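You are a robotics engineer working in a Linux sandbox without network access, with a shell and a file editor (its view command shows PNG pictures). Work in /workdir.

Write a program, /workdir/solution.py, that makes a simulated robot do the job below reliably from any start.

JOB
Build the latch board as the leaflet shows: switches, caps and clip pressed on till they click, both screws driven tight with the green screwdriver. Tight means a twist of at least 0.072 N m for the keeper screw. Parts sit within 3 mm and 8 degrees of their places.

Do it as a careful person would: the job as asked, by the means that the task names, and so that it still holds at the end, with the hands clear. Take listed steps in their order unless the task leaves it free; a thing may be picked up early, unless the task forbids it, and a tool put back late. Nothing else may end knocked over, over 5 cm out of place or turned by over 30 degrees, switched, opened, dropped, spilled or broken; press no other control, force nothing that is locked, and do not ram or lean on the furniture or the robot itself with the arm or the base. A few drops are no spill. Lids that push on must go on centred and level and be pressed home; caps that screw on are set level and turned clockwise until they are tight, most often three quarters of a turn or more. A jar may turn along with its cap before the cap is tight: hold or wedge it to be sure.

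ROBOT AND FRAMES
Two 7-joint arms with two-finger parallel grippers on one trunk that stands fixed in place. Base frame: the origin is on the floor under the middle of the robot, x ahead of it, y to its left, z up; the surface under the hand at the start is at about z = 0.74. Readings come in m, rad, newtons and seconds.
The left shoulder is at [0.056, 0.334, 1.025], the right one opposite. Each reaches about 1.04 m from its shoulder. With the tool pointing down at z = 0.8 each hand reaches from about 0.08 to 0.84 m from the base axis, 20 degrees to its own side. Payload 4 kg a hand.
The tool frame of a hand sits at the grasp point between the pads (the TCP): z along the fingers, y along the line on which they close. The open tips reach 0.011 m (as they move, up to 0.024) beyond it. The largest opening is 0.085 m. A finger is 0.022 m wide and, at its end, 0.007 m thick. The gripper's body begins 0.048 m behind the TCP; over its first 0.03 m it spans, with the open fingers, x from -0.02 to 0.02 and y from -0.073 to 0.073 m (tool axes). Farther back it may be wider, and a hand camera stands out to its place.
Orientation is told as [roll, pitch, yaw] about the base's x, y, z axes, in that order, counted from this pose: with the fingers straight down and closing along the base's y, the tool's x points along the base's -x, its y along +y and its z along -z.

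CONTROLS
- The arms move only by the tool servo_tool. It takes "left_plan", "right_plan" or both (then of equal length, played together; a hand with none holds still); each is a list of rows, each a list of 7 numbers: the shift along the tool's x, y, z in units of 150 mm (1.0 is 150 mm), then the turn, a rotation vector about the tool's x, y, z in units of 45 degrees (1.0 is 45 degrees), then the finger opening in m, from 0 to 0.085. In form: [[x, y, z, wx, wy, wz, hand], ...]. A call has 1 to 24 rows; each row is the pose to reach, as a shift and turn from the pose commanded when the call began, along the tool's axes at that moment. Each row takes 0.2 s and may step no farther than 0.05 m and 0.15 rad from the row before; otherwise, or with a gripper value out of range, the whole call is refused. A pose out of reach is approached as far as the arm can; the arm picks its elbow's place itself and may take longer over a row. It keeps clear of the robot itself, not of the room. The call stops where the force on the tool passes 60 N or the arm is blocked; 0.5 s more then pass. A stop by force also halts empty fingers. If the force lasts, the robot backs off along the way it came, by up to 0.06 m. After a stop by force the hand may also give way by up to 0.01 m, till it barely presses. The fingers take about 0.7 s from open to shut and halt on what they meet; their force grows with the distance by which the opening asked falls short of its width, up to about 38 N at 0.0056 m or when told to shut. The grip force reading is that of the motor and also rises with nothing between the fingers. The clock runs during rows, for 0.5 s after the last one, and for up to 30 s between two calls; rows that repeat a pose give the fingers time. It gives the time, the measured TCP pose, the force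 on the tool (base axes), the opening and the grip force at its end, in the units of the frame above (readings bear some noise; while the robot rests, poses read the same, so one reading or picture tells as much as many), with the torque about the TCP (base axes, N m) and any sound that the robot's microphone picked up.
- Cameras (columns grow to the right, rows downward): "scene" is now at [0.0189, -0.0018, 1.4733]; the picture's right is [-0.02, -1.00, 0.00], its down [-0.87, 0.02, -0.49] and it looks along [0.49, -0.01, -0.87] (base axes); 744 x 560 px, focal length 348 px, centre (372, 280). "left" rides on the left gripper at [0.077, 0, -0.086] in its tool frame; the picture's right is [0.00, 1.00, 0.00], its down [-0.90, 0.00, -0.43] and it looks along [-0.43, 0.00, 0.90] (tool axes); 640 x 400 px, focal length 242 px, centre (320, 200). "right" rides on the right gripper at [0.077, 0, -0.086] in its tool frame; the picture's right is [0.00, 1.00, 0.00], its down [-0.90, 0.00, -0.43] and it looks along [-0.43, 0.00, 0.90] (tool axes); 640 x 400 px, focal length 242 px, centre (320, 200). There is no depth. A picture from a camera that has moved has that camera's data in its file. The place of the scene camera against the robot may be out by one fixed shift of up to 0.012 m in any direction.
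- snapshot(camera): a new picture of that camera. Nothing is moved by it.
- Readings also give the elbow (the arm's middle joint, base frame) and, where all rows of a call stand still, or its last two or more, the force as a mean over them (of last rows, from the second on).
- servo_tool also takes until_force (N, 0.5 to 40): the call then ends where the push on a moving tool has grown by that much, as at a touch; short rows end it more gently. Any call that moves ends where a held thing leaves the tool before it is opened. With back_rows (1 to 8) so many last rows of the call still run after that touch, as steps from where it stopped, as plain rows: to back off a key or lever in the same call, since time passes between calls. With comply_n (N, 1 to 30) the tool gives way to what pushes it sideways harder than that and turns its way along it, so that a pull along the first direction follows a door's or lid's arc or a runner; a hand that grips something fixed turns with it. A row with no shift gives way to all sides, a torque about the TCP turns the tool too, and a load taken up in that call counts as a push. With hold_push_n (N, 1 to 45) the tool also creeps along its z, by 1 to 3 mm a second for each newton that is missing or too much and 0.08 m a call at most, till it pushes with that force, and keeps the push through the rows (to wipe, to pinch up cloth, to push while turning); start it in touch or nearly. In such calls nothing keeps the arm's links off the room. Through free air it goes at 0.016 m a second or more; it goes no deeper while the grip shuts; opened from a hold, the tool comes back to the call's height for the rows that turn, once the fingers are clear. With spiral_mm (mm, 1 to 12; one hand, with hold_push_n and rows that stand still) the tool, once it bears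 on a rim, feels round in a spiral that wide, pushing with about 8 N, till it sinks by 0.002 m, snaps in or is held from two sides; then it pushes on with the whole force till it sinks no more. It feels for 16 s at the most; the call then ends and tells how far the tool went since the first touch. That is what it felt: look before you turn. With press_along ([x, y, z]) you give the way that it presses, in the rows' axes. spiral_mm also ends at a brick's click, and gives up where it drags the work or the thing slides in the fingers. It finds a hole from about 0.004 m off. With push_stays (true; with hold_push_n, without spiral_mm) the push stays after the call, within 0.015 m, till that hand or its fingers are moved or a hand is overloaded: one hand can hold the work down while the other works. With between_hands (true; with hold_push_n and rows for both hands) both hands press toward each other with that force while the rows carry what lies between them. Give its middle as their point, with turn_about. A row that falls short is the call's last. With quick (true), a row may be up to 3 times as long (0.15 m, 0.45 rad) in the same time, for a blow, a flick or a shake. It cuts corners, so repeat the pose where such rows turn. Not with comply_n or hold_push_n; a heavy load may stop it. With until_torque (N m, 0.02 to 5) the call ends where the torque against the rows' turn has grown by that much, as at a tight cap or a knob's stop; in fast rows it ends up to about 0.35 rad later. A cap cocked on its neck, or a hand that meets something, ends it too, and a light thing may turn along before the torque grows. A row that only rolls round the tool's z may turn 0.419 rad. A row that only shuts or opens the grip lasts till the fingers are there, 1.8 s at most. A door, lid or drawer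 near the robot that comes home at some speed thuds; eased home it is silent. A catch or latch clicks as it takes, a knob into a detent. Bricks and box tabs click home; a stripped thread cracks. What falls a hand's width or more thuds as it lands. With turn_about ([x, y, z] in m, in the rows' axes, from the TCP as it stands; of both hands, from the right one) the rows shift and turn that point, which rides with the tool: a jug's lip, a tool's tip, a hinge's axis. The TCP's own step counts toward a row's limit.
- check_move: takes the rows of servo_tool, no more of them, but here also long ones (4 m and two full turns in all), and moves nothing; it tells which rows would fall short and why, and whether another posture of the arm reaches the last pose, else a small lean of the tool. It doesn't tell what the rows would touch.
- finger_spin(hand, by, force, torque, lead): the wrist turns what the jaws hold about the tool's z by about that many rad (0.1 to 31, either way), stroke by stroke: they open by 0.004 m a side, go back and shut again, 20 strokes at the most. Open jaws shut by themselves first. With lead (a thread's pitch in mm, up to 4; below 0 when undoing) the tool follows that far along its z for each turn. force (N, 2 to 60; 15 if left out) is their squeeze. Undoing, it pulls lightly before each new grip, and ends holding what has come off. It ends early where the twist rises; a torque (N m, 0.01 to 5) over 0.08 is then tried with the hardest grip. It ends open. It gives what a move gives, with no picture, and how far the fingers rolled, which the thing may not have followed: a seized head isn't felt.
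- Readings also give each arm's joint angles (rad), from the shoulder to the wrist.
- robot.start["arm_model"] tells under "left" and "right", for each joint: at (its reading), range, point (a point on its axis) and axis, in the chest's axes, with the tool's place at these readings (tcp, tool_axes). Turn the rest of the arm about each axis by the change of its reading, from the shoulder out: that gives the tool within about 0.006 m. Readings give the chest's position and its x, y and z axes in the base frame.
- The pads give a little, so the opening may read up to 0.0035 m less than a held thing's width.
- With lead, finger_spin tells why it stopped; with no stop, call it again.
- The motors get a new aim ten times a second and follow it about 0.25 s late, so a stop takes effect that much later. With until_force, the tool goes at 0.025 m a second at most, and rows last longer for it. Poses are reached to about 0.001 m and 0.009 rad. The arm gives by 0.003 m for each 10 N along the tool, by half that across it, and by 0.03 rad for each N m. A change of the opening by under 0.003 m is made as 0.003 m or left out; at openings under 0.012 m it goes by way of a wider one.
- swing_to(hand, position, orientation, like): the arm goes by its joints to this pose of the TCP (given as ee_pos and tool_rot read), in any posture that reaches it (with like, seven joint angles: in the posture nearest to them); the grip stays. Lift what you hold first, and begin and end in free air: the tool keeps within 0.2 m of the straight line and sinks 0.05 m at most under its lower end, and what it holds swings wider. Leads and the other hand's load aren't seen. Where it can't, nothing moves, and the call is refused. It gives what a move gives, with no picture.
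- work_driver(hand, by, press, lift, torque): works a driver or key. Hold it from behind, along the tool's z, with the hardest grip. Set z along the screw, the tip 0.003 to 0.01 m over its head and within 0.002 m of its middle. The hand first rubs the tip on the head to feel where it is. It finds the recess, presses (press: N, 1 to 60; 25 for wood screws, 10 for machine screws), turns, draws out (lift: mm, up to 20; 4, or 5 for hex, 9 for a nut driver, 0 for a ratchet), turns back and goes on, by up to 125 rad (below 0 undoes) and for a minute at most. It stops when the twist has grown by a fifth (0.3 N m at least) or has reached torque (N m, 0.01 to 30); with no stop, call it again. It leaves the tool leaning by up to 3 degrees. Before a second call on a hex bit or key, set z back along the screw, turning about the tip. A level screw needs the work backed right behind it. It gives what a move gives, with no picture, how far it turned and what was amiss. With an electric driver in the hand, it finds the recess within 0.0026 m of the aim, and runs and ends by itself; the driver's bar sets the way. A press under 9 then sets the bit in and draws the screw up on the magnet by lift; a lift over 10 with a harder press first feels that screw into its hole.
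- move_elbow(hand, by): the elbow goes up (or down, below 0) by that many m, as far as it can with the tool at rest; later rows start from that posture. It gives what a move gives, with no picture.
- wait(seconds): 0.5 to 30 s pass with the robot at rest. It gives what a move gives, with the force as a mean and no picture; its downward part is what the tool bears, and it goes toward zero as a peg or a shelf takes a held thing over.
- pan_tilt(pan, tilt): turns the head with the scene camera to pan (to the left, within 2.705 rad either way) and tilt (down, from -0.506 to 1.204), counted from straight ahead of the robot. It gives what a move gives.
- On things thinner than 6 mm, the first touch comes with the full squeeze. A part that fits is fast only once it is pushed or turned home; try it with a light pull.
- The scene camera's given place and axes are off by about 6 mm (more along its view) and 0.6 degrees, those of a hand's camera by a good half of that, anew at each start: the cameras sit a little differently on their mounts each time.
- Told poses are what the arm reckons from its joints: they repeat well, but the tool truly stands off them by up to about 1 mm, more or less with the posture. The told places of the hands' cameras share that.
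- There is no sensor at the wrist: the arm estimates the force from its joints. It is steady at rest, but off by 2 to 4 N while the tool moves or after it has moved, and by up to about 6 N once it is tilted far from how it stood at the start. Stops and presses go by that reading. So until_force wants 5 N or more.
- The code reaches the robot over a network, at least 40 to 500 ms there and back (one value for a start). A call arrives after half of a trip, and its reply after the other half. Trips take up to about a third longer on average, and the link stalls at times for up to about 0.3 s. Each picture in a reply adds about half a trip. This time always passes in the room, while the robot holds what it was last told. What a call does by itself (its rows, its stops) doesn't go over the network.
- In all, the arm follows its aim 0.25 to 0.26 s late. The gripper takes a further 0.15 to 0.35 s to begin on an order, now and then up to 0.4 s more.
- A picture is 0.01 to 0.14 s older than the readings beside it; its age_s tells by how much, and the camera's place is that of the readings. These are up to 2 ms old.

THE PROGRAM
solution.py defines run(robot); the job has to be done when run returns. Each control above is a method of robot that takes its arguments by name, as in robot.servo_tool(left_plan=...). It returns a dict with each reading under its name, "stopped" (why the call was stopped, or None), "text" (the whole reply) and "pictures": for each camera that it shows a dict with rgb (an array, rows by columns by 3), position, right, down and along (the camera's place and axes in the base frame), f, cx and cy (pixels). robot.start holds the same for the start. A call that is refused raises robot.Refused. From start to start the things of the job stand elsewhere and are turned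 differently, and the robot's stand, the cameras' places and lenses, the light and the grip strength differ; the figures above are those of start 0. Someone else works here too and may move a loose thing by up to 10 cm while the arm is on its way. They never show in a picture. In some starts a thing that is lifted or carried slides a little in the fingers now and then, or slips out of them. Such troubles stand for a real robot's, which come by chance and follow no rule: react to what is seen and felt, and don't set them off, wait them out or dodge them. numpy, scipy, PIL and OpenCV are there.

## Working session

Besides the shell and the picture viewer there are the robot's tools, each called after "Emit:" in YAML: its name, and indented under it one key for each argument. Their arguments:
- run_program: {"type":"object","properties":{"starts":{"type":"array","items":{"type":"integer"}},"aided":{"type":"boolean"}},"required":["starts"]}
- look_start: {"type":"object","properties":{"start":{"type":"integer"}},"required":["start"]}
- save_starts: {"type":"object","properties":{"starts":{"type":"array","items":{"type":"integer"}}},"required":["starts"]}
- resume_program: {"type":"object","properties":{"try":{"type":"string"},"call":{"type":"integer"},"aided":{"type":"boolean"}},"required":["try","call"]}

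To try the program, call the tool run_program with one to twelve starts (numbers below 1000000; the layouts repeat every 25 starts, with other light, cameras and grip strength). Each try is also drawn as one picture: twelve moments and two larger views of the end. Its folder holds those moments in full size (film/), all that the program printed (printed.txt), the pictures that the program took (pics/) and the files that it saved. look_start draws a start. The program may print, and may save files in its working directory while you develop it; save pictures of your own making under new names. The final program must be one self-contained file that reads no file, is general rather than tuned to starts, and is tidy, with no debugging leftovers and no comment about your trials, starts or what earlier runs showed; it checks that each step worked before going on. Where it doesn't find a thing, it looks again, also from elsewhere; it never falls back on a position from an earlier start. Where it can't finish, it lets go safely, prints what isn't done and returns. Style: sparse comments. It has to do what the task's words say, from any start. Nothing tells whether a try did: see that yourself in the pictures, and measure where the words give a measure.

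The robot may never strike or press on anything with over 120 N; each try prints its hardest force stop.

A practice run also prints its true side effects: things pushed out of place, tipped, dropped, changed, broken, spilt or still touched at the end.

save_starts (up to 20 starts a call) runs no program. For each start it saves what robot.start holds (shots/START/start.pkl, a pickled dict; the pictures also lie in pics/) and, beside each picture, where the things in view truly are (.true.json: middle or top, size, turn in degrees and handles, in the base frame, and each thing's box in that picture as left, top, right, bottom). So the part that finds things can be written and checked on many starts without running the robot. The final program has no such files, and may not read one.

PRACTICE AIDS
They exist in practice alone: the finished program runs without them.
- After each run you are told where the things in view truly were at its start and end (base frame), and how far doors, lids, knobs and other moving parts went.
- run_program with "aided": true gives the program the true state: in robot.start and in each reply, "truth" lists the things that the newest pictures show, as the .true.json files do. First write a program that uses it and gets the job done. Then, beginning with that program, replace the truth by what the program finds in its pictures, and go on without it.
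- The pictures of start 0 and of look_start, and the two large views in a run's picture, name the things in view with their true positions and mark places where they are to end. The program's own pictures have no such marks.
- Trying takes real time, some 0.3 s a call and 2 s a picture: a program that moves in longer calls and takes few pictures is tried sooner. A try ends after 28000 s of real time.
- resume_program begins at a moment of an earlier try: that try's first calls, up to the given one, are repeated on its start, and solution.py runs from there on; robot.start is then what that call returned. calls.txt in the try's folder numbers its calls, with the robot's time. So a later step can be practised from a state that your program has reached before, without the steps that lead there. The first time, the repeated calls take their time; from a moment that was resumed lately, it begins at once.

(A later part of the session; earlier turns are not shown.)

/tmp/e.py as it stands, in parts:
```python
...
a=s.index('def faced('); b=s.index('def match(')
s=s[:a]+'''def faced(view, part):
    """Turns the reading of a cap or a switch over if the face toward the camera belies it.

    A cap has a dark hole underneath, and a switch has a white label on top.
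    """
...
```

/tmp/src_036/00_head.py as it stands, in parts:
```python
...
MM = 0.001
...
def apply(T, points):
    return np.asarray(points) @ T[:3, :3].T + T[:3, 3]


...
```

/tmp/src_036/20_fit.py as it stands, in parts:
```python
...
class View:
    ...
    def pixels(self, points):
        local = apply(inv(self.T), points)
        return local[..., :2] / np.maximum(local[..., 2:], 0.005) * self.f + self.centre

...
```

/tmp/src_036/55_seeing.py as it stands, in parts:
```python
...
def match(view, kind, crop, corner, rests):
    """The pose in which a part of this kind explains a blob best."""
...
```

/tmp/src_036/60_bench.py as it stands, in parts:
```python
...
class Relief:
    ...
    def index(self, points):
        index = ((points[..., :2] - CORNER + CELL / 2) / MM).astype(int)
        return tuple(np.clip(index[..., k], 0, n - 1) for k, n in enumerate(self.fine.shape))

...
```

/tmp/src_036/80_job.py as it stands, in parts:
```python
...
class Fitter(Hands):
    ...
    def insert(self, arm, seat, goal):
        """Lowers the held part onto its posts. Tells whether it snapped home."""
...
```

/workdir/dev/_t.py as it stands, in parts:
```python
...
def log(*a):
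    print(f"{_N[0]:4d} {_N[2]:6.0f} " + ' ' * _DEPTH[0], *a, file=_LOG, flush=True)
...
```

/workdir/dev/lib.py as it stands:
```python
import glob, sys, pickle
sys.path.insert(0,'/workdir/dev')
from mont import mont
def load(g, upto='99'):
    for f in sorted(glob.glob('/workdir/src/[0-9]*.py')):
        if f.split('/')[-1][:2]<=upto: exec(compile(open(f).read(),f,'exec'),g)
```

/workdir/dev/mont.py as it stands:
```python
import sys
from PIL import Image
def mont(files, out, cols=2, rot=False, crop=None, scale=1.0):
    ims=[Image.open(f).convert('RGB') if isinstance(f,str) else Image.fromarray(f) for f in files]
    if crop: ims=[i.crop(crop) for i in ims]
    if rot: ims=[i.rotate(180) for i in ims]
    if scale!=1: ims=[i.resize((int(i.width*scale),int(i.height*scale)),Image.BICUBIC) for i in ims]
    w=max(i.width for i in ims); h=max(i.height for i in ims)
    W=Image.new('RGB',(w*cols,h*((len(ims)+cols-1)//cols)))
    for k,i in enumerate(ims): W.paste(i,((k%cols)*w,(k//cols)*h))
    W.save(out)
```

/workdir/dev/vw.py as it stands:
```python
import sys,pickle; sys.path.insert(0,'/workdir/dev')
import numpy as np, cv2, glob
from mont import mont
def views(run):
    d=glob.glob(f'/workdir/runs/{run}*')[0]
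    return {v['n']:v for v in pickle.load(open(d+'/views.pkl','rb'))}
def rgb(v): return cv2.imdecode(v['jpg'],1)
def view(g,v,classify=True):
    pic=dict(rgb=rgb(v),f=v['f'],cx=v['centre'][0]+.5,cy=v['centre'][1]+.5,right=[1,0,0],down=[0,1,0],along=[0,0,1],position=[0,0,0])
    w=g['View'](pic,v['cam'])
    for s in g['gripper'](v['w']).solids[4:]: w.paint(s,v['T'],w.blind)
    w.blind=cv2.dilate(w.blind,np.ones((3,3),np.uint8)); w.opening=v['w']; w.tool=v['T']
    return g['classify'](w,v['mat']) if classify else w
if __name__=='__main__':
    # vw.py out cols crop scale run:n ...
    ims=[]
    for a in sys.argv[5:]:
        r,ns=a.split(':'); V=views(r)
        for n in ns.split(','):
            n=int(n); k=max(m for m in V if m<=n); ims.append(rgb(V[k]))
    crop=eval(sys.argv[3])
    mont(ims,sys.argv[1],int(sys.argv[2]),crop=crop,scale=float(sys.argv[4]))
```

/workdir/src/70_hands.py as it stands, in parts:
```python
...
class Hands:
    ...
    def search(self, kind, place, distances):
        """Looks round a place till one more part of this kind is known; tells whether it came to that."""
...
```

View /tmp/a.png

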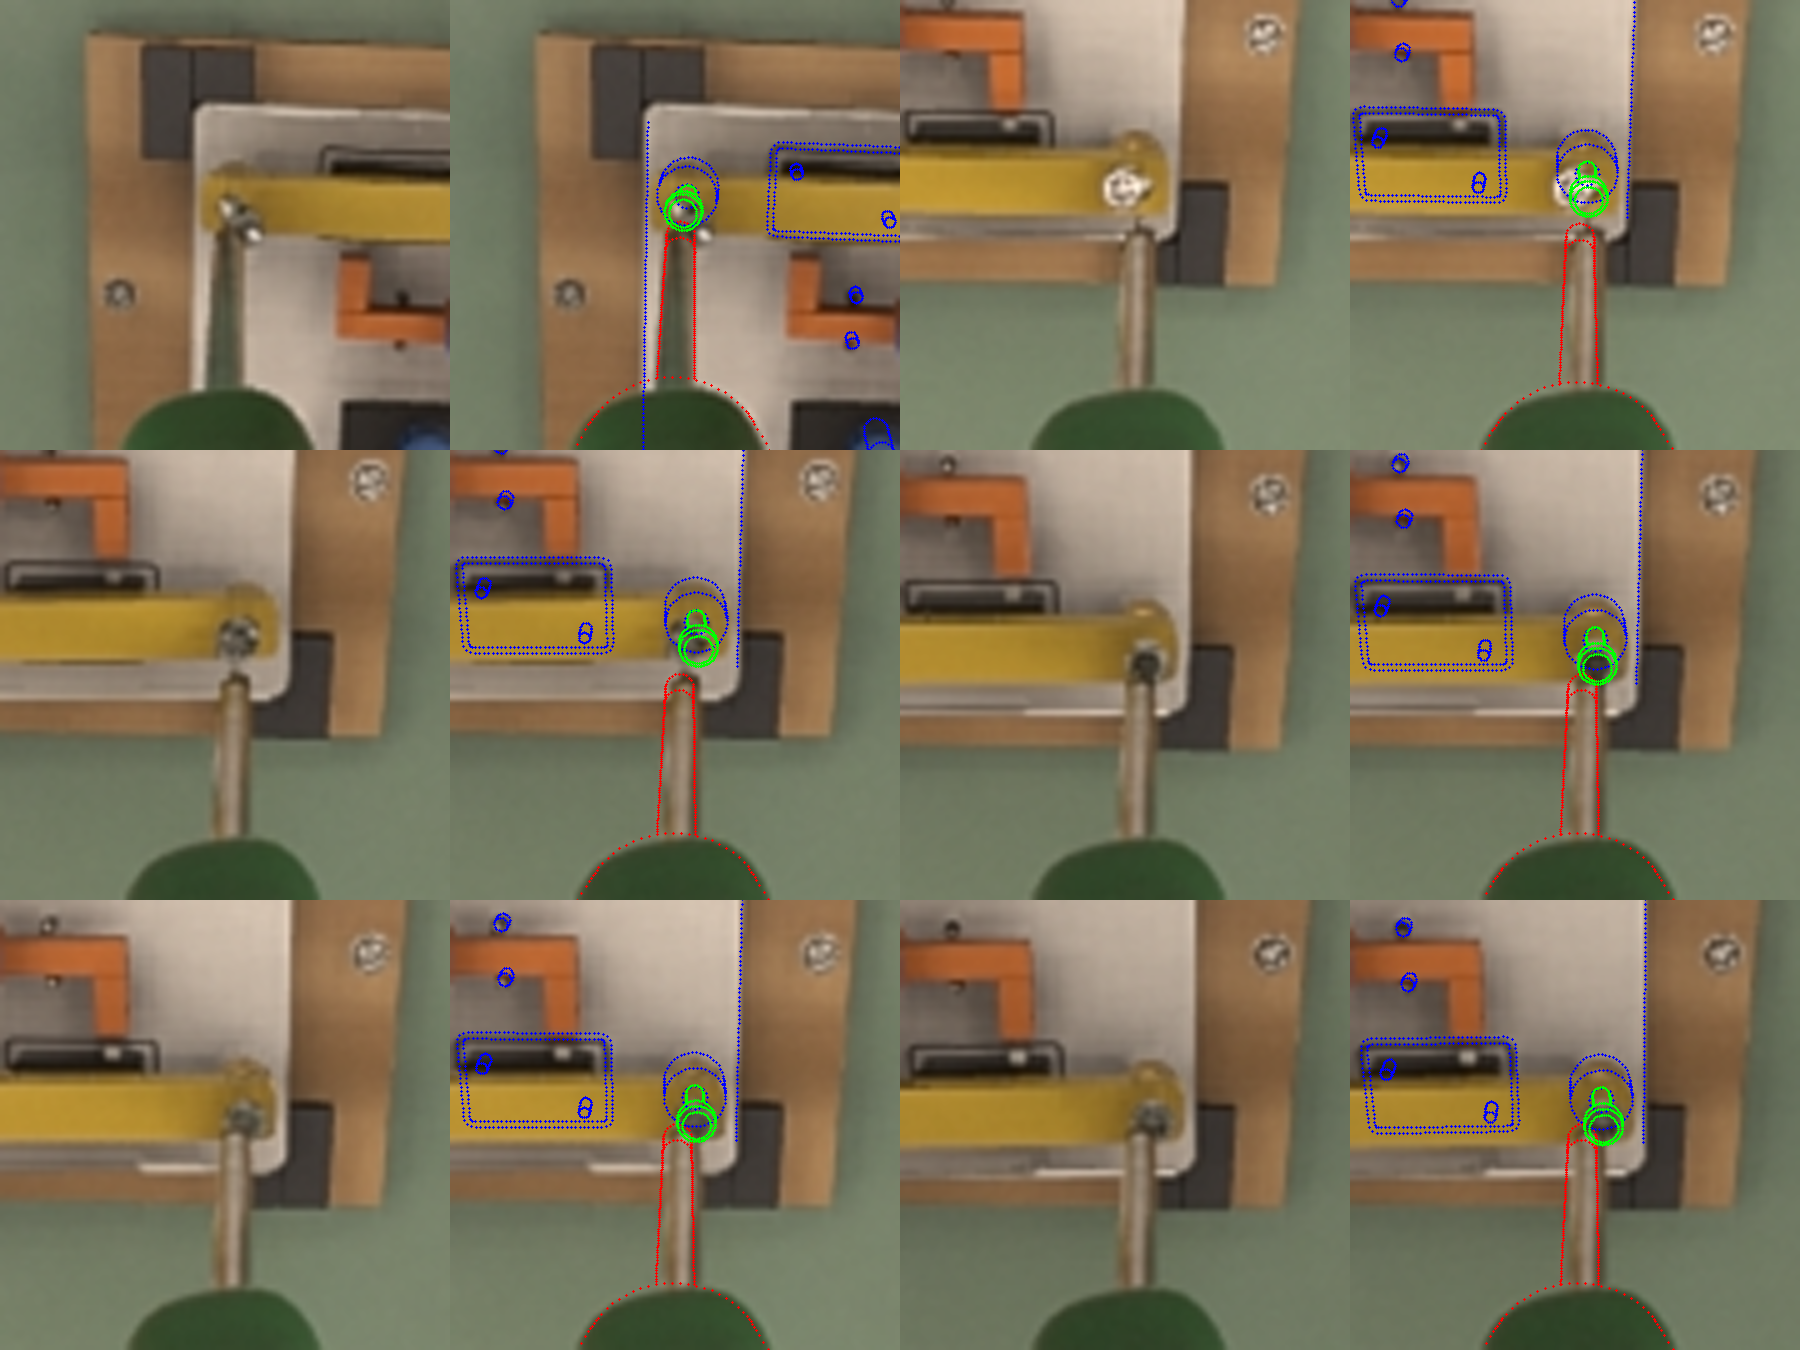

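```bash
cd /workdir && for d in runs/034_* runs/036_start1[3467] runs/03[123]_*; do echo "== $d"; grep -E "true_up|line_up|report|withdraw|!!" $d/log.txt | sed -E 's/ +/ /g; s/^ ?[0-9]+ [0-9]+ //; s/= line_up tip (\[[^]]*\]) head \[[^ ]* ?[^ ]+ +[^ ]+ ([0-9.]+) ?\]/L\1 \2/; s/= true_up found ([0-9.]+) tip (\[[^]]*\]).*/\nTRUE \1 \2/; s/report /R/; s/False//' | awk '/^L/{l=$0;next} /^R/{n=substr($1,2)+0; if(n==1||n==2||$NF=="True") printf "%s %s; ", l, $0; next} {printf "%s\n",$0}' | grep -v "^$" | grep -v "install\|insert\|take\|pick" | cut -c1-260; done
```

```text
== runs/034_start50
TRUE 0.479 [ -9.7 1. 156.1]
L[ -9.4 1.3 153.6] 778.7 R1 [ 0.6 0.1 -1.2] ; L[ -9.1 1.3 152.9] 778.6 R2 [ 0.1 -0.5 -1.1] ; !! line_up Trouble the screwdriver does not show where the hand should hold it
!! drive Trouble the screwdriver does not show where the hand should hold it
TRUE 0.487 [ 2.4 0.9 155.4]
L[ 2.4 0.6 154.5] 779. R1 [ 0.7 0.5 -5. ] ; L[ 2.4 0.7 154. ] 779. R2 [ 0.1 0.2 -5.1] ; L[ 2.4 0.5 154.1] 779.2 R6 [ 0.9 0.4 -7.4] True; withdraw L <screw -94,30>
TRUE 0.514 [ 2. 0.6 155.3]
L[ 2. 0.3 153.5] 778.5 R1 [ 0.7 -0.1 -1.7] ; L[ 2. 0.5 153.6] 778.5 R2 [ 0.9 0.2 -2.6] ; L[ 2. 0.5 153.5] 778.3 R9 [-0.2 0.2 -5.9] True; withdraw L <screw 94,30>
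== runs/034_start53
!! lay_down Dropped the clip slipped out
TRUE 0.416 [ -0.9 4. 157. ]
L[ -0.8 2.8 154.2] 778.4 R1 [ 0.2 0.3 -1.9] ; L[ -0.8 1.4 153.8] 778.3 R2 [ 0.7 0.4 -2.5] ; L[ -0.7 1.3 152.8] 777.9 R9 [ 1. -1.4 -4.6] True; withdraw L <screw -94,30>
!! true_up Dropped the screwdriver slipped out
!! fetch_driver Dropped the screwdriver slipped out
!! drive Dropped the screwdriver slipped out
TRUE 0.462 [ -0.5 2.8 157.9]
L[ -0.5 1.7 155.3] 778.3 R1 [ 1.2 -0.1 -1.6] ; L[ -0.5 1.4 155.4] 778.2 R2 [ 1. -0.4 -2.4] ; L[ -0.5 -0.2 154.2] 778.5 R9 [-0.5 0.7 -6.3] True; withdraw L <screw 94,30>
== runs/034_start59
TRUE 0.395 [ -0.9 -0.4 155.4]
L[ -0.9 -1.8 157.2] 777.8 R1 [ 2.3 0.1 -3. ] ; L[ -0.9 -1.2 156.9] 778. R2 [ 1.2 -0.4 -3.5] ; L[ -0.8 -1.9 155. ] 777.9 R9 [-1.5 1. -7.6] True; withdraw R <screw -94,30>
TRUE 0.466 [ 0.2 -0.8 155.4]
L[ 0.2 -0.6 155.9] 778.4 R1 [ 0.9 -0.1 -4.9] ; L[ 0.2 -0.5 155.8] 777.8 R2 [ 1.1 -0.2 -4.8] ; L[ 0.2 -0.4 155.8] 778. R9 [-0.3 -0.3 -8.7] True; withdraw R <screw 94,30>
== runs/034_start60
TRUE 0.421 [ -0.9 -0.3 152.7]
L[ -0.9 -0.1 155.6] 776.5 R1 [ 0.9 -0.7 -3.3] ; L[ -0.9 -0.5 155.4] 776.5 R2 [ 1.4 -0.2 -3.8] ; L[ -0.9 -1. 155.1] 776.5 R10 [ 0.3 -0.7 -7.1] True; withdraw R <screw -94,30>
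TRUE 0.421 [ -0.8 -1. 155.5]
L[ -0.8 -0. 153.3] 777.8 R1 [ 0.7 -0.1 -2.3] ; L[ -0.8 0.1 153.6] 777.8 R2 [ 0.4 0.4 -3.2] ; L[ -0.9 0. 153.3] 777.7 R9 [ 0.1 0. -6.5] True; withdraw R <screw 94,30>
== runs/034_start61
TRUE 0.418 [ 0.7 -0.9 154.9]
L[ 0.7 -0.9 154.8] 778. R1 [ 1. 0.2 -3.1] ; L[ 0.7 -1.8 154.7] 777.7 R2 [ 2. 0.3 -3.6] ; L[ 0.7 -1.6 154.8] 777.9 R10 [ 0.3 1.6 -7.5] True; withdraw R <screw -94,30>
TRUE 0.389 [ 0. -1.3 155. ]
L[ 0. -0.7 157. ] 777.8 R1 [ 1.2 0.7 -5.3] ; L[ 0. -0.4 157. ] 777.9 R2 [ 1.3 0.4 -5.8] ; L[ 0. 0.3 157.7] 777.8 R10 [ -0.9 -1.1 -10.2] True; withdraw R <screw 94,30>
== runs/036_start13
!! fish Trouble the fingers missed the spring
!! retrieve Trouble the fingers missed the spring
!! recover Trouble the fingers missed the spring
!! fish Trouble the fingers missed the spring
!! retrieve Trouble the fingers missed the spring
!! recover Trouble the fingers missed the spring
!! fish Trouble the fingers missed the spring
!! retrieve Trouble the fingers missed the spring
!! recover Trouble the fingers missed the spring
!! fish Trouble the fingers missed the spring
!! retrieve Trouble the fingers missed the spring
!! recover Trouble the fingers missed the spring
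!! inspect Trouble a place could not be looked at
!! inspect Trouble a place could not be looked at
!! lay_down Dropped the screw slipped out
TRUE 0.407 [ -1.8 1.9 156.3]
L[ -1.7 -0.2 154.8] 780.2 R1 [ 2.3 1.8 -2.8] ; L[ -1.7 -0.8 154.7] 780. R2 [ 2.7 0.2 -2.3] ; L[ -1.5 -2.4 154.6] 780.3 R13 [ 2.3 2.3 -7.3] True; withdraw R <screw -94,30>
TRUE 0.335 [ -3.7 -4.3 156. ]
L[ -3.8 -4.4 158.2] 778.7 R1 [ 4.7 0.9 -5.2] ; L[ -3.8 -2. 157.6] 778.7 R2 [ 0.7 -0.7 -2. ] ; L[ -3.9 -0.6 156.8] 778.7 R13 [-1.6 0.3 -8.4] True; withdraw R <screw 94,30>
== runs/036_start14
TRUE 0.527 [ -1.8 2.9 155.4]
L[ -1.8 2.1 154.4] 778.6 R1 [ 0.6 0.4 -2.5] ; L[ -1.8 1.5 154.5] 778.5 R2 [ 2.7 -1.5 -3.1] ; L[ -2. 0.2 154.7] 778.5 R10 [ 2.2 -0.3 -7.2] True; withdraw R <screw -94,30>
TRUE 0.503 [ -2.7 0.8 155.4]
L[ -2.7 0.6 154.8] 778.6 R1 [ 0.9 -0.2 -3.5] ; L[ -2.7 0. 154.8] 778.5 R2 [ 0.4 -0.5 -4.1] ; L[ -2.8 -0.2 155. ] 779. R11 [-0.3 0.8 -3.4] True; withdraw R <screw 94,30>
== runs/036_start16
TRUE 0.398 [ 0.4 -2.4 158.7]
L[ 0.5 -2.4 156. ] 778.3 R1 [-0.6 -1.2 -1.1] ; L[ 0.5 -1.9 156.1] 778. R2 [-0.3 -0.8 -1.4] ; L[ 0.4 -1. 156.1] 778.1 R11 [ 0.7 -1.1 -5.2] True; withdraw R <screw -94,30>
TRUE 0.387 [ -0.3 -1.2 158.2]
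L[ -0.4 -0.5 156.6] 778.2 R1 [ 0.3 -0.6 -2.1] ; L[ -0.4 -0.6 156.4] 777.9 R2 [ 0.2 -0. -2.3] ; L[ -0.5 -0.3 156.7] 777.8 R9 [-0. -0.2 -5.9] True; withdraw R <screw 94,30>
== runs/036_start17
TRUE 0.497 [ -0.9 1. 160. ]
L[ -0.9 0.6 157.9] 778.6 R1 [ 1.3 0.1 -2.6] ; L[ -0.9 1.2 157.9] 778.7 R2 [ 1.5 0.4 -3.5] ; L[ -0.9 0.3 155.2] 779.2 R9 [ 0.5 0.3 -7.4] True; withdraw L <screw -94,30>
TRUE 0.495 [ -0.7 0. 156.6]
L[ -0.7 0.2 155.4] 779.4 R1 [ 0.3 -1.6 -3.7] ; L[ -0.7 0.2 154.2] 779.3 R2 [-0.4 -0.1 -3.2] ; L[ -0.7 0.3 154.2] 778.3 R10 [-0.9 0.3 -7.1] True; withdraw L <screw 94,30>
!! hand_over Dropped the screwdriver slipped out
!! return_driver Dropped the screwdriver slipped out
== runs/031_start0
== runs/032_start75
!! find Trouble no grey switch was found
!! find Trouble no grey switch was found
!! find Trouble no grey switch was found
!! find Trouble no grey switch was found
!! find Trouble no grey switch was found
!! lay_down Trouble the left hand did not arrive: out of reach
!! set_aside Trouble the left hand did not arrive: out of reach
!! fish Trouble the left hand did not arrive: out of reach
!! shove Trouble the left hand did not arrive: out of reach
!! lay_down Trouble the left hand did not arrive: out of reach
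!! set_aside Trouble the left hand did not arrive: out of reach
!! recover Trouble the left hand did not arrive: out of reach
!! lay_down Trouble the left hand did not arrive: out of reach
!! set_aside Trouble the left hand did not arrive: out of reach
!! recover Trouble the left hand did not arrive: out of reach
!! lay_down Trouble the left hand did not arrive: out of reach
!! set_aside Trouble the left hand did not arrive: out of reach
!! recover Trouble the left hand did not arrive: out of reach
!! lay_down Trouble the left hand did not arrive: out of reach
!! set_aside Trouble the left hand did not arrive: out of reach
!! recover Trouble the left hand did not arrive: out of reach
!! lay_down Trouble the left hand did not arrive: out of reach
!! set_aside Trouble the left hand did not arrive: out of reach
!! recover Trouble the left hand did not arrive: out of reach
!! lay_down Trouble the left hand did not arrive: out of reach
!! set_aside Trouble the left hand did not arrive: out of reach
!! recover Trouble the left hand did not arrive: out of reach
!! lay_down Trouble the left hand did not arrive: out of reach
!! set_aside Trouble the left hand did not arrive: out of reach
!! recover Trouble the left hand did not arrive: out of reach
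!! lay_down Trouble the left hand did not arrive: out of reach
!! set_aside Trouble the left hand did not arrive: out of reach
!! recover Trouble the left hand did not arrive: out of reach
== runs/032_start77
!! fish Trouble the fingers missed the latch slide
!! recover Trouble the fingers missed the latch slide
!! fish Trouble the fingers missed the latch slide
!! find Trouble the fingers missed the latch slide
!! fish Trouble the fingers missed the latch slide
!! find Trouble the fingers missed the latch slide
!! fish Trouble the fingers missed the latch slide
!! find Trouble the fingers missed the latch slide
!! fish Trouble the fingers missed the latch slide
!! find Trouble the fingers missed the latch slide
== runs/032_start80
!! fish Trouble the fingers missed the cam lever
!! recover Trouble the fingers missed the cam lever
== runs/033_start76
!! lay_down Dropped the cap slipped out
!! lay_down Dropped the spring slipped out
!! set_aside Dropped the spring slipped out
!! fish Dropped the spring slipped out
!! retrieve Dropped the spring slipped out
!! recover Dropped the spring slipped out
!! lay_down Dropped the cam lever slipped out
```

```bash
cd /workdir && grep -l "work_driver" runs/*/solution.py dev/*.py 2>/dev/null | tr '\n' ' '; for d in $(grep -l "work_driver" runs/*/calls.txt | xargs -n1 dirname); do echo "== $d"; grep -h -i "torque': \|work_driver\|'by'" $d/log.txt $d/printed.txt 2>/dev/null | grep -v until_torque | cut -c1-330 | head -8; done
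```

```text
runs/009_start0/solution.py runs/010_start0/solution.py runs/011_start0/solution.py dev/x5.py dev/x6.py == runs/009_start0
== runs/010_start0
== runs/011_start0
```

```bash
cd /workdir && awk '$1>=395' runs/036_start14/log.txt | cut -c1-200 | grep -v "measure_board" | tail -62; ls runs/036_start14/film
```

```text
 587   1122   . r 24 {'hold_push_n': 10, 'until_torque': 0.3} [ 723.1 -175.7  926.6] F [0.6 0.7 7.9] Mz-0.05 w28.8 
 588   1126   . r 11 {'hold_push_n': 10, 'until_torque': 0.3} [ 719.8 -177.9  926.2] F [-1.7  2.5 10.6] Mz0.02 w28.8 
 588   1126   report  8 [ 1.2 -0.3 -7.5] False
 592   1134   = line_up tip [ -2.8  -0.3 154.9] head [ 722.6 -174.4  778.6]
 595   1139   . r 8 {'until_force': 5} [ 716.8 -174.1  926.3] F [ 1.8  1.2 -1.3] Mz0.02 w28.8 stopped in row 8 (right hand): FORCE
 596   1146   . r 24 {'hold_push_n': 10, 'until_torque': 0.3} [ 722.5 -176.   925.9] F [-1.3  1.  11.8] Mz0.19 w28.8 
 597   1149   . r 11 {'hold_push_n': 10, 'until_torque': 0.3} [ 719.2 -177.1  925.7] F [ 0.6 -0.1 10.8] Mz0.05 w28.8 
 597   1149   report  9 [ 1.4 -0.1 -7.7] False
 601   1158   = line_up tip [ -2.8  -0.4 154.9] head [ 722.6 -174.2  778.6]
 604   1162   . r 8 {'until_force': 5} [ 718.1 -174.   925.8] F [ 2.4 -0.9 -1.6] Mz-0.01 w28.8 stopped in row 8 (right hand): FORCE
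 605   1164   . r 24 {'hold_push_n': 10, 'until_torque': 0.3} [ 719.1 -172.4  925.9] F [3.2 1.  0. ] Mz0.24 w28.8 stopped in row 7 (right hand): the torque grew by the amount asked
 606   1168   . r 11 {'hold_push_n': 10, 'until_torque': 0.22} [ 721.  -171.   925.6] F [ 0.4 -0.9  9.6] Mz0.33 w28.8 
 606   1168   report  10 [-0.5  0.3 -7.9] False
 610   1173   = line_up tip [ -2.8  -0.2 155. ] head [ 722.9 -176.1  779. ]
 613   1177   . r 8 {'until_force': 5} [ 717.3 -175.4  931.5] F [ 2.9  2.7 -0.6] Mz0.10 w28.8 stopped in row 5 (right hand): FORCE
 614   1180   . r 24 {'hold_push_n': 10, 'until_torque': 0.3} [ 720.7 -174.1  930.5] F [ 2.5  1.5 -0.3] Mz0.06 w28.8 stopped in row 13 (right hand): the torque grew by the amount asked
 615   1182   . r 11 {'hold_push_n': 10, 'until_torque': 0.22} [ 720.9 -174.   930.5] F [ 2.6  1.9 -0.4] Mz0.08 w28.8 stopped in row 4 (right hand): the torque grew by the amount asked
 615   1182   report  11 [-0.3  0.8 -3.4] True
 615   1182   withdraw  R <screw 94,30>
 618   1188    . r 6 {'until_force': 10} [ 721.3 -173.6  931.1] F [ 2.4  1.5 -2.4] Mz0.16 w28.8 
 621   1196    . r 7 {'until_force': 10} [ 720.4 -174.   930.5] F [ 4.3  0.9 -1.1] Mz0.02 w28.8 
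 624   1203    . r 6 {'until_force': 10} [ 721.  -173.8  930.9] F [ 1.4  0.4 -1.3] Mz0.18 w28.8 
 625   1204  return_driver 
 625   1204   hand_over  R
 630   1215    = measure_driver found 0.547 tip [ -2.5   0.6 155.2] d[0.3 0.8 0.2] r[-0.3  0.1 -0. ]
 631   1220    . l 20 {'until_force': 10} [499.8  -2.5 866.3] F [-1.3  1.3  1.1] Mz-0.04 w54.7 
 631   1220    seize  L 1
 633   1224    = seize [0. 0. 0.][0. 0. 0.]
 637   1227    = measure_driver found 0.418 tip [113.1  -0.1   0.4] d[ 0.  -0.1 -1.8] r[ 0.   0.5 -0. ]
 637   1227   set_aside  L
 637   1227    lay_down  L [464.9   0.  752.9][0. 4. 0.] 0 0.02
 642   1239     . l 6 {'until_force': 6} [459.7  -0.2 764.8] F [-0.8  1.8  2.6] Mz-0.02 w26.9 stopped in row 6 (left hand): FORCE
 645   1243    lose  <screwdriver r0 [471.1   0. ] yaw0 s1.00>
 645   1243     search  screwdriver [471.1   0.  752.5] (0.26 0.2 0.26)
 645   1243      inspect  [471.1   0.  752.5] 0.26 ()
 647   1246      = inspect pic647
 647   1246     = search True
 647   1246   = find (<screwdriver r0 [469.7   0.8] yaw1 s0.91>)
 647   1246   lose  <screwdriver r0 [469.7   0.8] yaw1 s0.91>
 647   1246    search  screwdriver [469.7   0.8 752.5] (0.26 0.2 0.26)
 647   1246     inspect  [469.7   0.8 752.5] 0.26 ()
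 649   1248     = inspect pic649
 649   1248    = search True
 649   1248   = find (<screwdriver r0 [469.8   1. ] yaw2 s0.91>)
 649   1248   take  screwdriver ([ 514.8 -288.6  752.9][-2.7  3.4 78.4])
 649   1248    = find (<screwdriver r0 [469.8   1. ] yaw2 s0.91>)
 649   1248    = plan <T R w25/37 lean4 roll0 st0.0 ->-1 g[ 0.   0.  12.3]>
 652   1258    = approach <screwdriver r0 [470.2  -0.5] yaw0 s0.80>
 652   1258    pick  <screwdriver r0 [470.2  -0.5] yaw0 s0.80> <T R w25/37 lean4 roll0 st0.0 ->-1 g[ 0.   0.  12.3]>
 654   1262     . r 5 {'until_force': 6} [459.   -0.5 763.7] F [ 3.   2.2 -0.6] Mz0.12 w36.8 stopped in row 5 (right hand): FORCE
 656   1265   = take <T R w25/37 lean4 roll0 st0.0 ->-1 g[ 0.   0.  12.3]>
 656   1265   lay_down  R [ 514.8 -288.6  752.9][-2.7  3.4 78.4] 0
 658   1270    . r 6 {'until_force': 6} [ 513.9 -293.8  764.6] F [1.8 1.  1.6] Mz0.19 w27.2 stopped in row 6 (right hand): FORCE
 661   1274   = find (<screwdriver r0 [ 516.1 -282.5] yaw78 s0.80>)
 661   1274   lose  <screwdriver r0 [ 516.1 -282.5] yaw78 s0.80>
 661   1274    search  screwdriver [ 516.1 -282.5  752.5] (0.26 0.2 0.26)
 661   1274     inspect  [ 516.1 -282.5  752.5] 0.26 ()
 663   1277     = inspect pic663
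 663   1277    = search True
 663   1277   = find (<screwdriver r0 [ 516.2 -283.2] yaw79 s0.90>)
 663   1277  finish 
 664   1280  end
00_0s.png
01_32s.png
02_96s.png
03_138s.png
04_191s.png
05_314s.png
06_436s.png
07_668s.png
08_785s.png
09_924s.png
10_1146s.png
11_1280s.png
```

```bash
cd /workdir && for r in 009 010 011; do echo == $r; cut -c1-420 runs/${r}_start0/printed.txt | tail -14; done; cat dev/drv.sh; echo; for d in runs/0*; do [ -f $d/log.txt ] && awk -v d=$d '/withdraw/{w=1;n=0;next} w&&/until_force.: 10/{n++;next} w{printf "%s:%d ",substr(d,6),n; w=0}' $d/log.txt; done
```

```text
== 009
right_ee_pos: [0.6733, -0.0244, 0.9499]
right_tool_rot: [0.002, 0.003, 0.0]
right_wrist_force: [-1.0, 0.2, -2.4]
right_moment: [0.02, -0.06, -0.09]
right_opening: 0.0
right_grip_force: 30.3
right_joint angles: [0.377, 1.141, -0.632, 0.318, 0.571, 1.74, 2.576]
right_elbow: [0.4169, -0.1961, 1.2041]
chest position: [0.0, -0.0, 1.0248]
chest axes: [[1.0, 0.0, 0.0], [0.0, 1.0, 0.0], [0.0, 0.0, 1.0]]
head pan, tilt: [-0.023, 1.054]
turned: 0.0
stopped: shut, and nothing is held
[ 0.38  1.14 -0.63  0.32  0.57  1.74  2.58]
== 010
open d=[ 0.16 -0.73 -0.41] r=[ 0.29  0.19 -0.19] F [-0.7 -0.2  1.3] w 50.0 q [-0.02  0.54 -0.39  1.69 -0.72  0.85 -1.42] 
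L tip [ -1.1    0.36 166.23] [-0.01  0.    1.  ] 0.6437885814361148
R tip [ -0.3   0.4 166.5] [-0.01  0.01  1.  ] 0.6095759847846995
both tip [ -1.12   0.34 167.54] [-0.01  0.01  1.  ] 0.6183187265118336
head [ 0.67 -0.02  0.77]
over d=[1.33 0.72 1.49] r=[-0.19  0.24  0.08] F [ 0.1 -0.8 -2.5] w 29.1 q [ 0.41  1.19 -0.81  0.18  0.77  1.83  0.5 ] 
watch  F [0.1 0.3 0.2] w 85.3 q [ 0.2   0.94 -0.05  1.04 -0.43  1.1  -1.61] 
[[-0.008835239524058826, -0.9999522368161488, 0.004178831048680455, -0.000167447880330851], [0.008223023762266676, -0.004251507445733761, -0.9999571523643622, -0.0005436609084199517], [0.9999271575583686, -0.008800498327923284, 0.00826019409109204, 0.05954850205819162], [0.0, 0.0, 0.0, 1.0]]
drive d=[ -3.37   5.62 -28.51] r=[ -4.75  -0.38 -44.9 ] F [-0.4  1.3 -4.6] w 29.1 q [ 0.5   1.28 -0.76  0.02  0.81  1.9  -0.23] turned: 0.087 | stopped: the bit has slid off the head
[ 0.5   1.28 -0.76  0.02  0.81  1.9  -0.23]
drive d=[ -3.27   3.02 -27.01] r=[ -4.18   0.42 -44.69] F [-0.4 -0.4 -3.3] w 29.1 q [ 0.48  1.28 -0.76  0.02  0.79  1.91 -0.22] turned: 0.0 | stopped: the arm has no room here
[ 0.48  1.28 -0.76  0.02  0.79  1.91 -0.22]
drive d=[ -3.87  -7.28 -44.71] r=[  -4.98    0.77 -108.29] F [-1.4  0.7 -2.8] w 29.1 q [ 0.4   1.24 -0.7   0.22  0.66  1.81 -1.38] turned: 0.698 | stopped: the bit has left its recess
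[ 0.4   1.24 -0.7   0.22  0.66  1.81 -1.38]
== 011
[428.72 -30.39 755.23] [-0.04  1.   -0.04] 0.5073630354290293
held [ 6.23 -0.34 14.65] [1.   0.   0.02] 0.5602048560062483
offer d=[-0.1  -0.13 -0.67] r=[ 0.32 -0.05  0.  ] F [ 1.2  1.8 -3.7] w 27.2 q [ 0.09  0.51 -0.22  1.71 -0.86  0.89 -1.29] 
on d=[ 0.12 -0.01 -0.11] r=[0.11 0.02 0.01] F [-0.9 -0.1  1.4] w 50.4 q [-0.31  0.58 -0.74  1.69 -0.5   0.81  0.02] 
shut d=[ 0.12  0.39 -0.01] r=[0.17 0.02 0.07] F [-1.   0.7  1.3] w 28.8 q [-0.31  0.58 -0.74  1.69 -0.5   0.81  0.02] 
tip [  0.69   0.82 157.18] [0.   0.01 1.  ] 0.5878495139250696
watch  F [ 3.5 -0.4 -4.3] w 85.3 q [ 0.3   0.99  0.    0.97 -0.67  1.07 -1.57] 
over d=[ 0.22 -0.05  0.31] r=[-0.16  0.04  0.03] F [ 0.6  0.2 -0.1] w 28.8 q [ 0.1   0.92 -0.46  0.81  0.36  1.46  0.62] 
drive d=[ -5.78  -0.85 -31.19] r=[  3.2   -1.08 145.  ] F [2.3 2.  0.8] w 28.8 q [ 0.57  1.01  0.87  0.87 -0.68  1.53 -1.43] turned: 0.0 | stopped: the bit has found no recess
[-0.23  0.33  0.12]
f=$(ls -d runs/$1*|head -1)/log.txt; n=$(grep -n " drive " $f | head -1 | cut -d: -f1)
tail -n +$n $f | awk '/ report /{gsub(/\[ */,"[");s=$0; sub(/.*report +/,"",s); gsub(/ False/,"",s); printf "%s; ", s; p=1; next} /!!/{if(d!=$1){if(p)print ""; p=0; print; d=$1}; next} /measure_driver|true_up| drive |hand_over|withdraw|regroup|return_driver|lay_down| pick /{if(p)print ""; p=0; print}' | sed 's/  */ /g' | head -${2:-40} | cut -c1-${3:-330}

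024_start1:0 024_start1:0 024_start4:0 024_start4:0 024_start7:0 024_start7:0 028_start7:0 028_start7:0 029_start50:0 029_start50:0 029_start52:0 029_start52:0 029_start53:0 029_start55:0 029_start55:0 029_start56:0 029_start56:0 029_start58:0 029_start58:0 029_start60:0 029_start60:0 034_start50:0 034_start50:0 034_start53:0 034_start53:0 034_start59:0 034_start59:0 034_start60:0 034_start60:0 034_start61:0 034_start61:0 036_start13:0 036_start13:0 036_start14:0 036_start14:3 036_start15:0 036_start16:0 036_start16:0 036_start17:0 036_start17:0 
```

```bash
cd /workdir && cat > /tmp/c6.py <<'E'
import sys; sys.path.insert(0,'dev')
from lib import *; load(globals())
from vw import *
V=views('034_start53')
k=0
for n,v in V.items():
    if v['load'] and v['load'][0]=='screwdriver' and v['load'][1][2,0]>0.9 and v['T'][0,3]>0.58:
        k+=1
        if k in (3,8):
            for t in v['truth']:
                if 'screw' in t['name'] or 'board' in t['name'] or 'bar' in t['name']: print(n,t)
E
python /tmp/c6.py
```

```text
452 {'name': 'keeper bar', 'centre': [0.673, 0.069, 0.765], 'size': [0.202, 0.012, 0.008], 'yaw': 90.0, 'tilt': 0, 'foot_top_z': [0.761, 0.769]}
452 {'name': 'keeper screw', 'centre': [0.673, 0.164, 0.768], 'size': [0.009, 0.009, 0.02], 'yaw': 105.0, 'tilt': 0, 'foot_top_z': [0.758, 0.778]}
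452 {'name': 'keeper screw', 'centre': [0.673, -0.024, 0.768], 'size': [0.009, 0.009, 0.02], 'yaw': 113.0, 'tilt': 0, 'foot_top_z': [0.758, 0.778]}
452 {'name': 'green screwdriver', 'centre': [0.672, 0.164, 0.892], 'size': [0.204, 0.034, 0.031], 'yaw': 37.0, 'tilt': 86, 'foot_top_z': [0.789, 0.995], 'handles': [[0.669, 0.161, 0.948]]}
497 {'name': 'keeper bar', 'centre': [0.672, 0.07, 0.765], 'size': [0.202, 0.012, 0.008], 'yaw': 90.0, 'tilt': 0, 'foot_top_z': [0.761, 0.769]}
497 {'name': 'keeper screw', 'centre': [0.672, 0.165, 0.765], 'size': [0.009, 0.009, 0.02], 'yaw': -145.0, 'tilt': 0, 'foot_top_z': [0.755, 0.775]}
497 {'name': 'keeper screw', 'centre': [0.673, -0.023, 0.768], 'size': [0.009, 0.009, 0.02], 'yaw': 113.0, 'tilt': 0, 'foot_top_z': [0.758, 0.778]}
497 {'name': 'green screwdriver', 'centre': [0.676, 0.166, 0.884], 'size': [0.204, 0.034, 0.031], 'yaw': 36.0, 'tilt': 86, 'foot_top_z': [0.781, 0.987], 'handles': [[0.673, 0.164, 0.941]]}
```

```bash
cd /workdir && cat > /tmp/mkdrv.py <<'E'
import sys; sys.path.insert(0,'dev')
from lib import *; load(globals())
from vw import *
import re,os
out=[]
for d in sorted(glob.glob('runs/02[4-9]_*')+glob.glob('runs/03[4-6]_*')):
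    if not os.path.exists(d+'/views.pkl'): continue
    V=views(d[5:]); ns=sorted(V); L=open(d+'/log.txt').read().split('\n'); tu=None; k=0; seat=None
    for l in L:
        m=re.match(r'\s*(\d+)\s+\d+\s+(.*)',l)
        if not m: continue
        n,s=int(m[1]),m[2]
        if s.startswith('drive '): seat=-94 if '-94' in s else 94
        if s.startswith('= true_up'): tu=np.array(re.search(r'tip \[([^\]]*)\]',s)[1].split(),float); k=0; ntu=n
        if s.startswith('= line_up') and n in V:
            k+=1; v=dict(V[n]); v.update(run=d[5:],k=k,seat=seat,trueup=tu,ntu=ntu,tip=np.array(re.search(r'tip \[([^\]]*)\]',s)[1].split(),float),after=V[ns[min(ns.index(n)+1,len(ns)-1)]]['board'])
            if k==1: v['aim']=[V[q] for q in ns[ns.index(n)-2:ns.index(n)]]; v['tu']=[V[q] for q in ns if q<=ntu][-3:]
            out.append(v)
print(len(out)); pickle.dump(out,open('/tmp/drv.pkl','wb'))
E
python /tmp/mkdrv.py; cat > /tmp/c7.py <<'E'
import sys; sys.path.insert(0,'dev')
from lib import *; load(globals())
from vw import *
D=pickle.load(open('/tmp/drv.pkl','rb')); ims=[]
for v in D:
    if v['k']==1:
        w=view(globals(),v,False); S=4
        c=w.pixels(apply(v['T'],v['trueup']*MM)); x0,y0=int(c[0])-22,int(c[1])-22
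        im=cv2.resize(rgb(v)[y0:y0+75,x0:x0+44],None,fx=S,fy=S,interpolation=cv2.INTER_CUBIC)
        for t,col in ((v['trueup'],(255,0,0)),(v['tip'],(0,0,255))):
            u=w.pixels(apply(v['T'],t*MM)); cv2.circle(im,tuple(np.rint((u-[x0,y0]+.5)*S-.5).astype(int)),2,col,-1)
        cv2.putText(im,v['run'].replace('_start','/')+f" {v['n']}",(2,12),0,0.45,(255,255,255),1)
        ims.append(im)
print(len(ims)); mont(ims[-44:],'/tmp/a.png',11)
E
python /tmp/c7.py
```

```text
355
39
```

View /tmp/a.png

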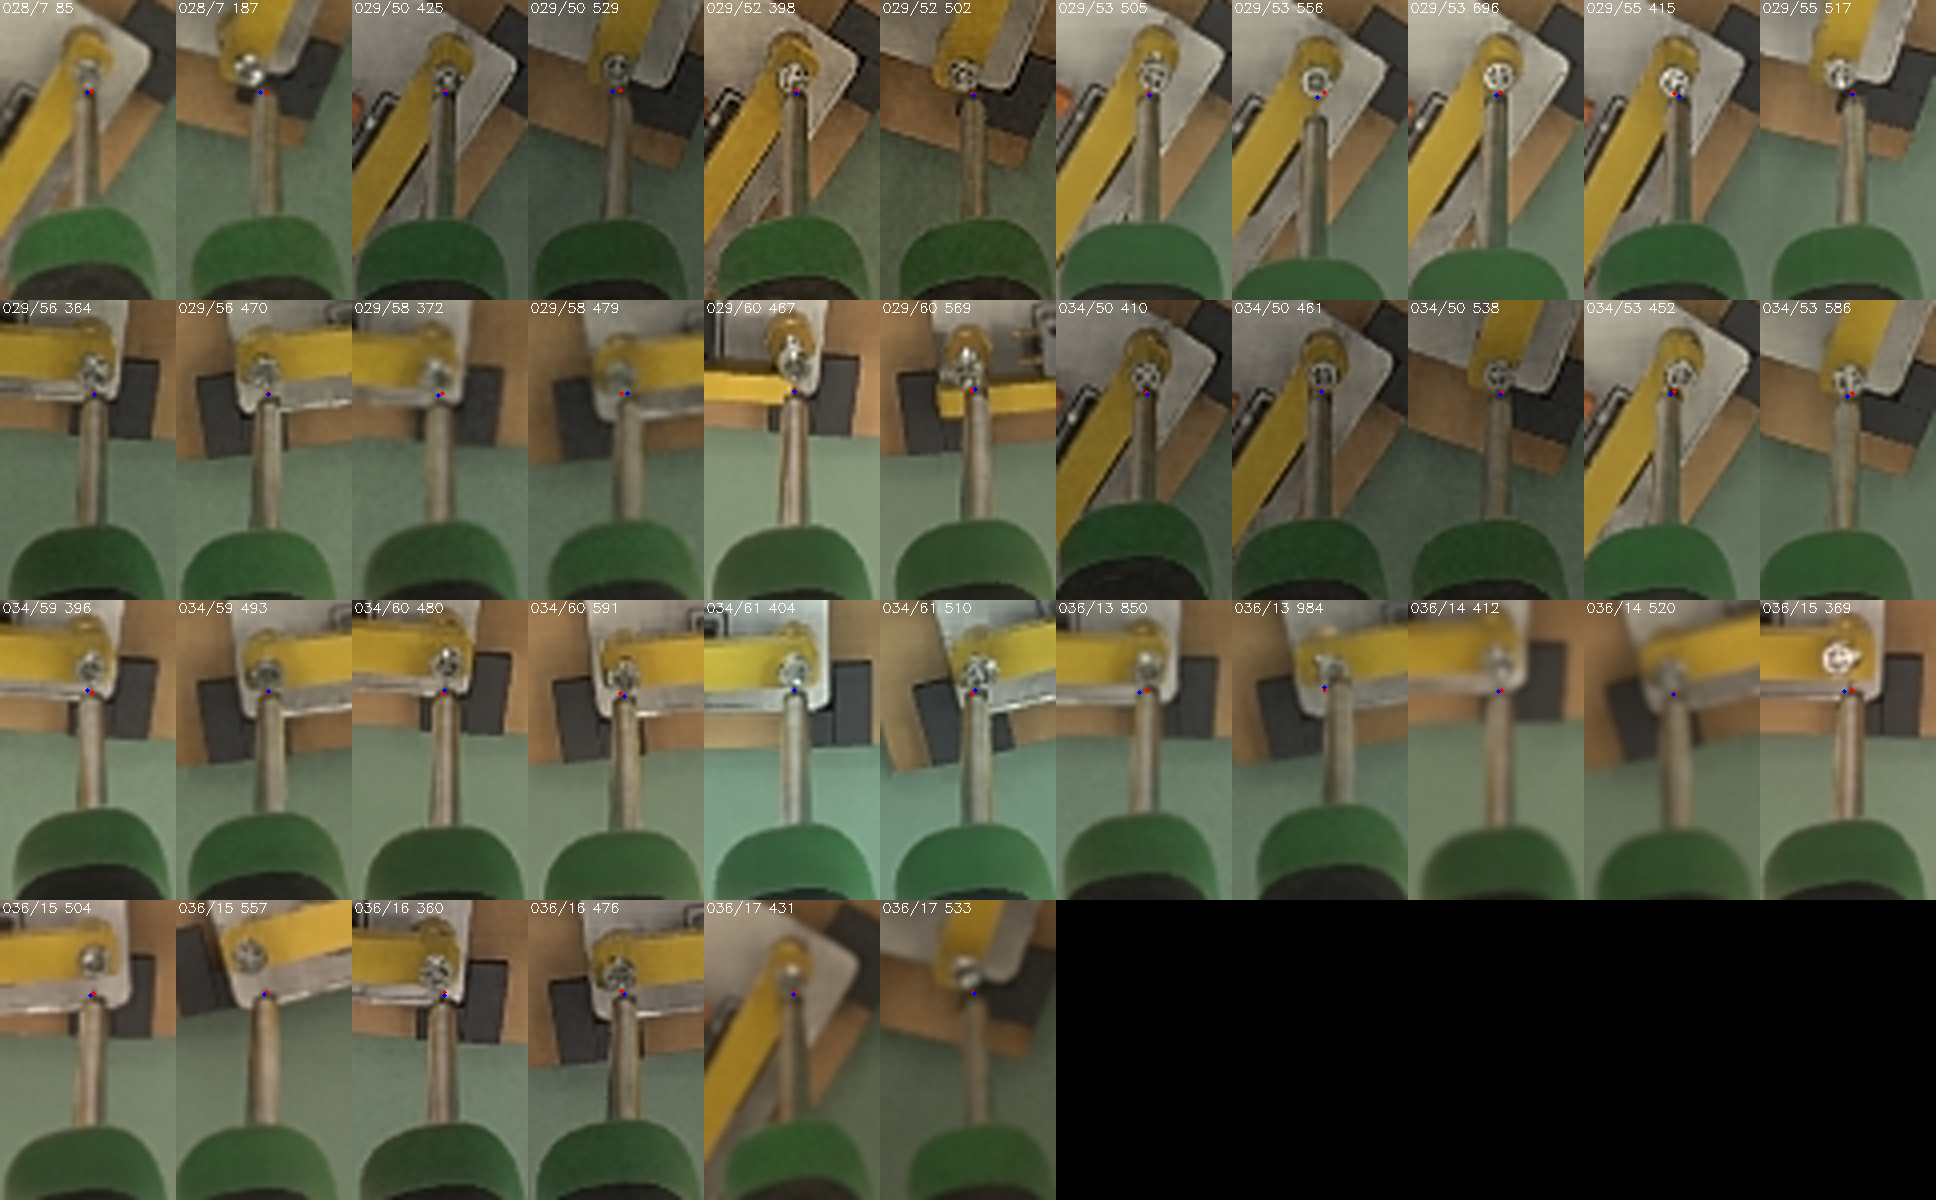

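```bash
cd /workdir && python dev/vw.py /tmp/a.png 4 "(80,20,560,260)" 1 036_start15:369,378,405,423,451,478,504,532,557,584,611,629,638,647 036_start14:601,610,617,620,623,647
```

```text
(no output)
```

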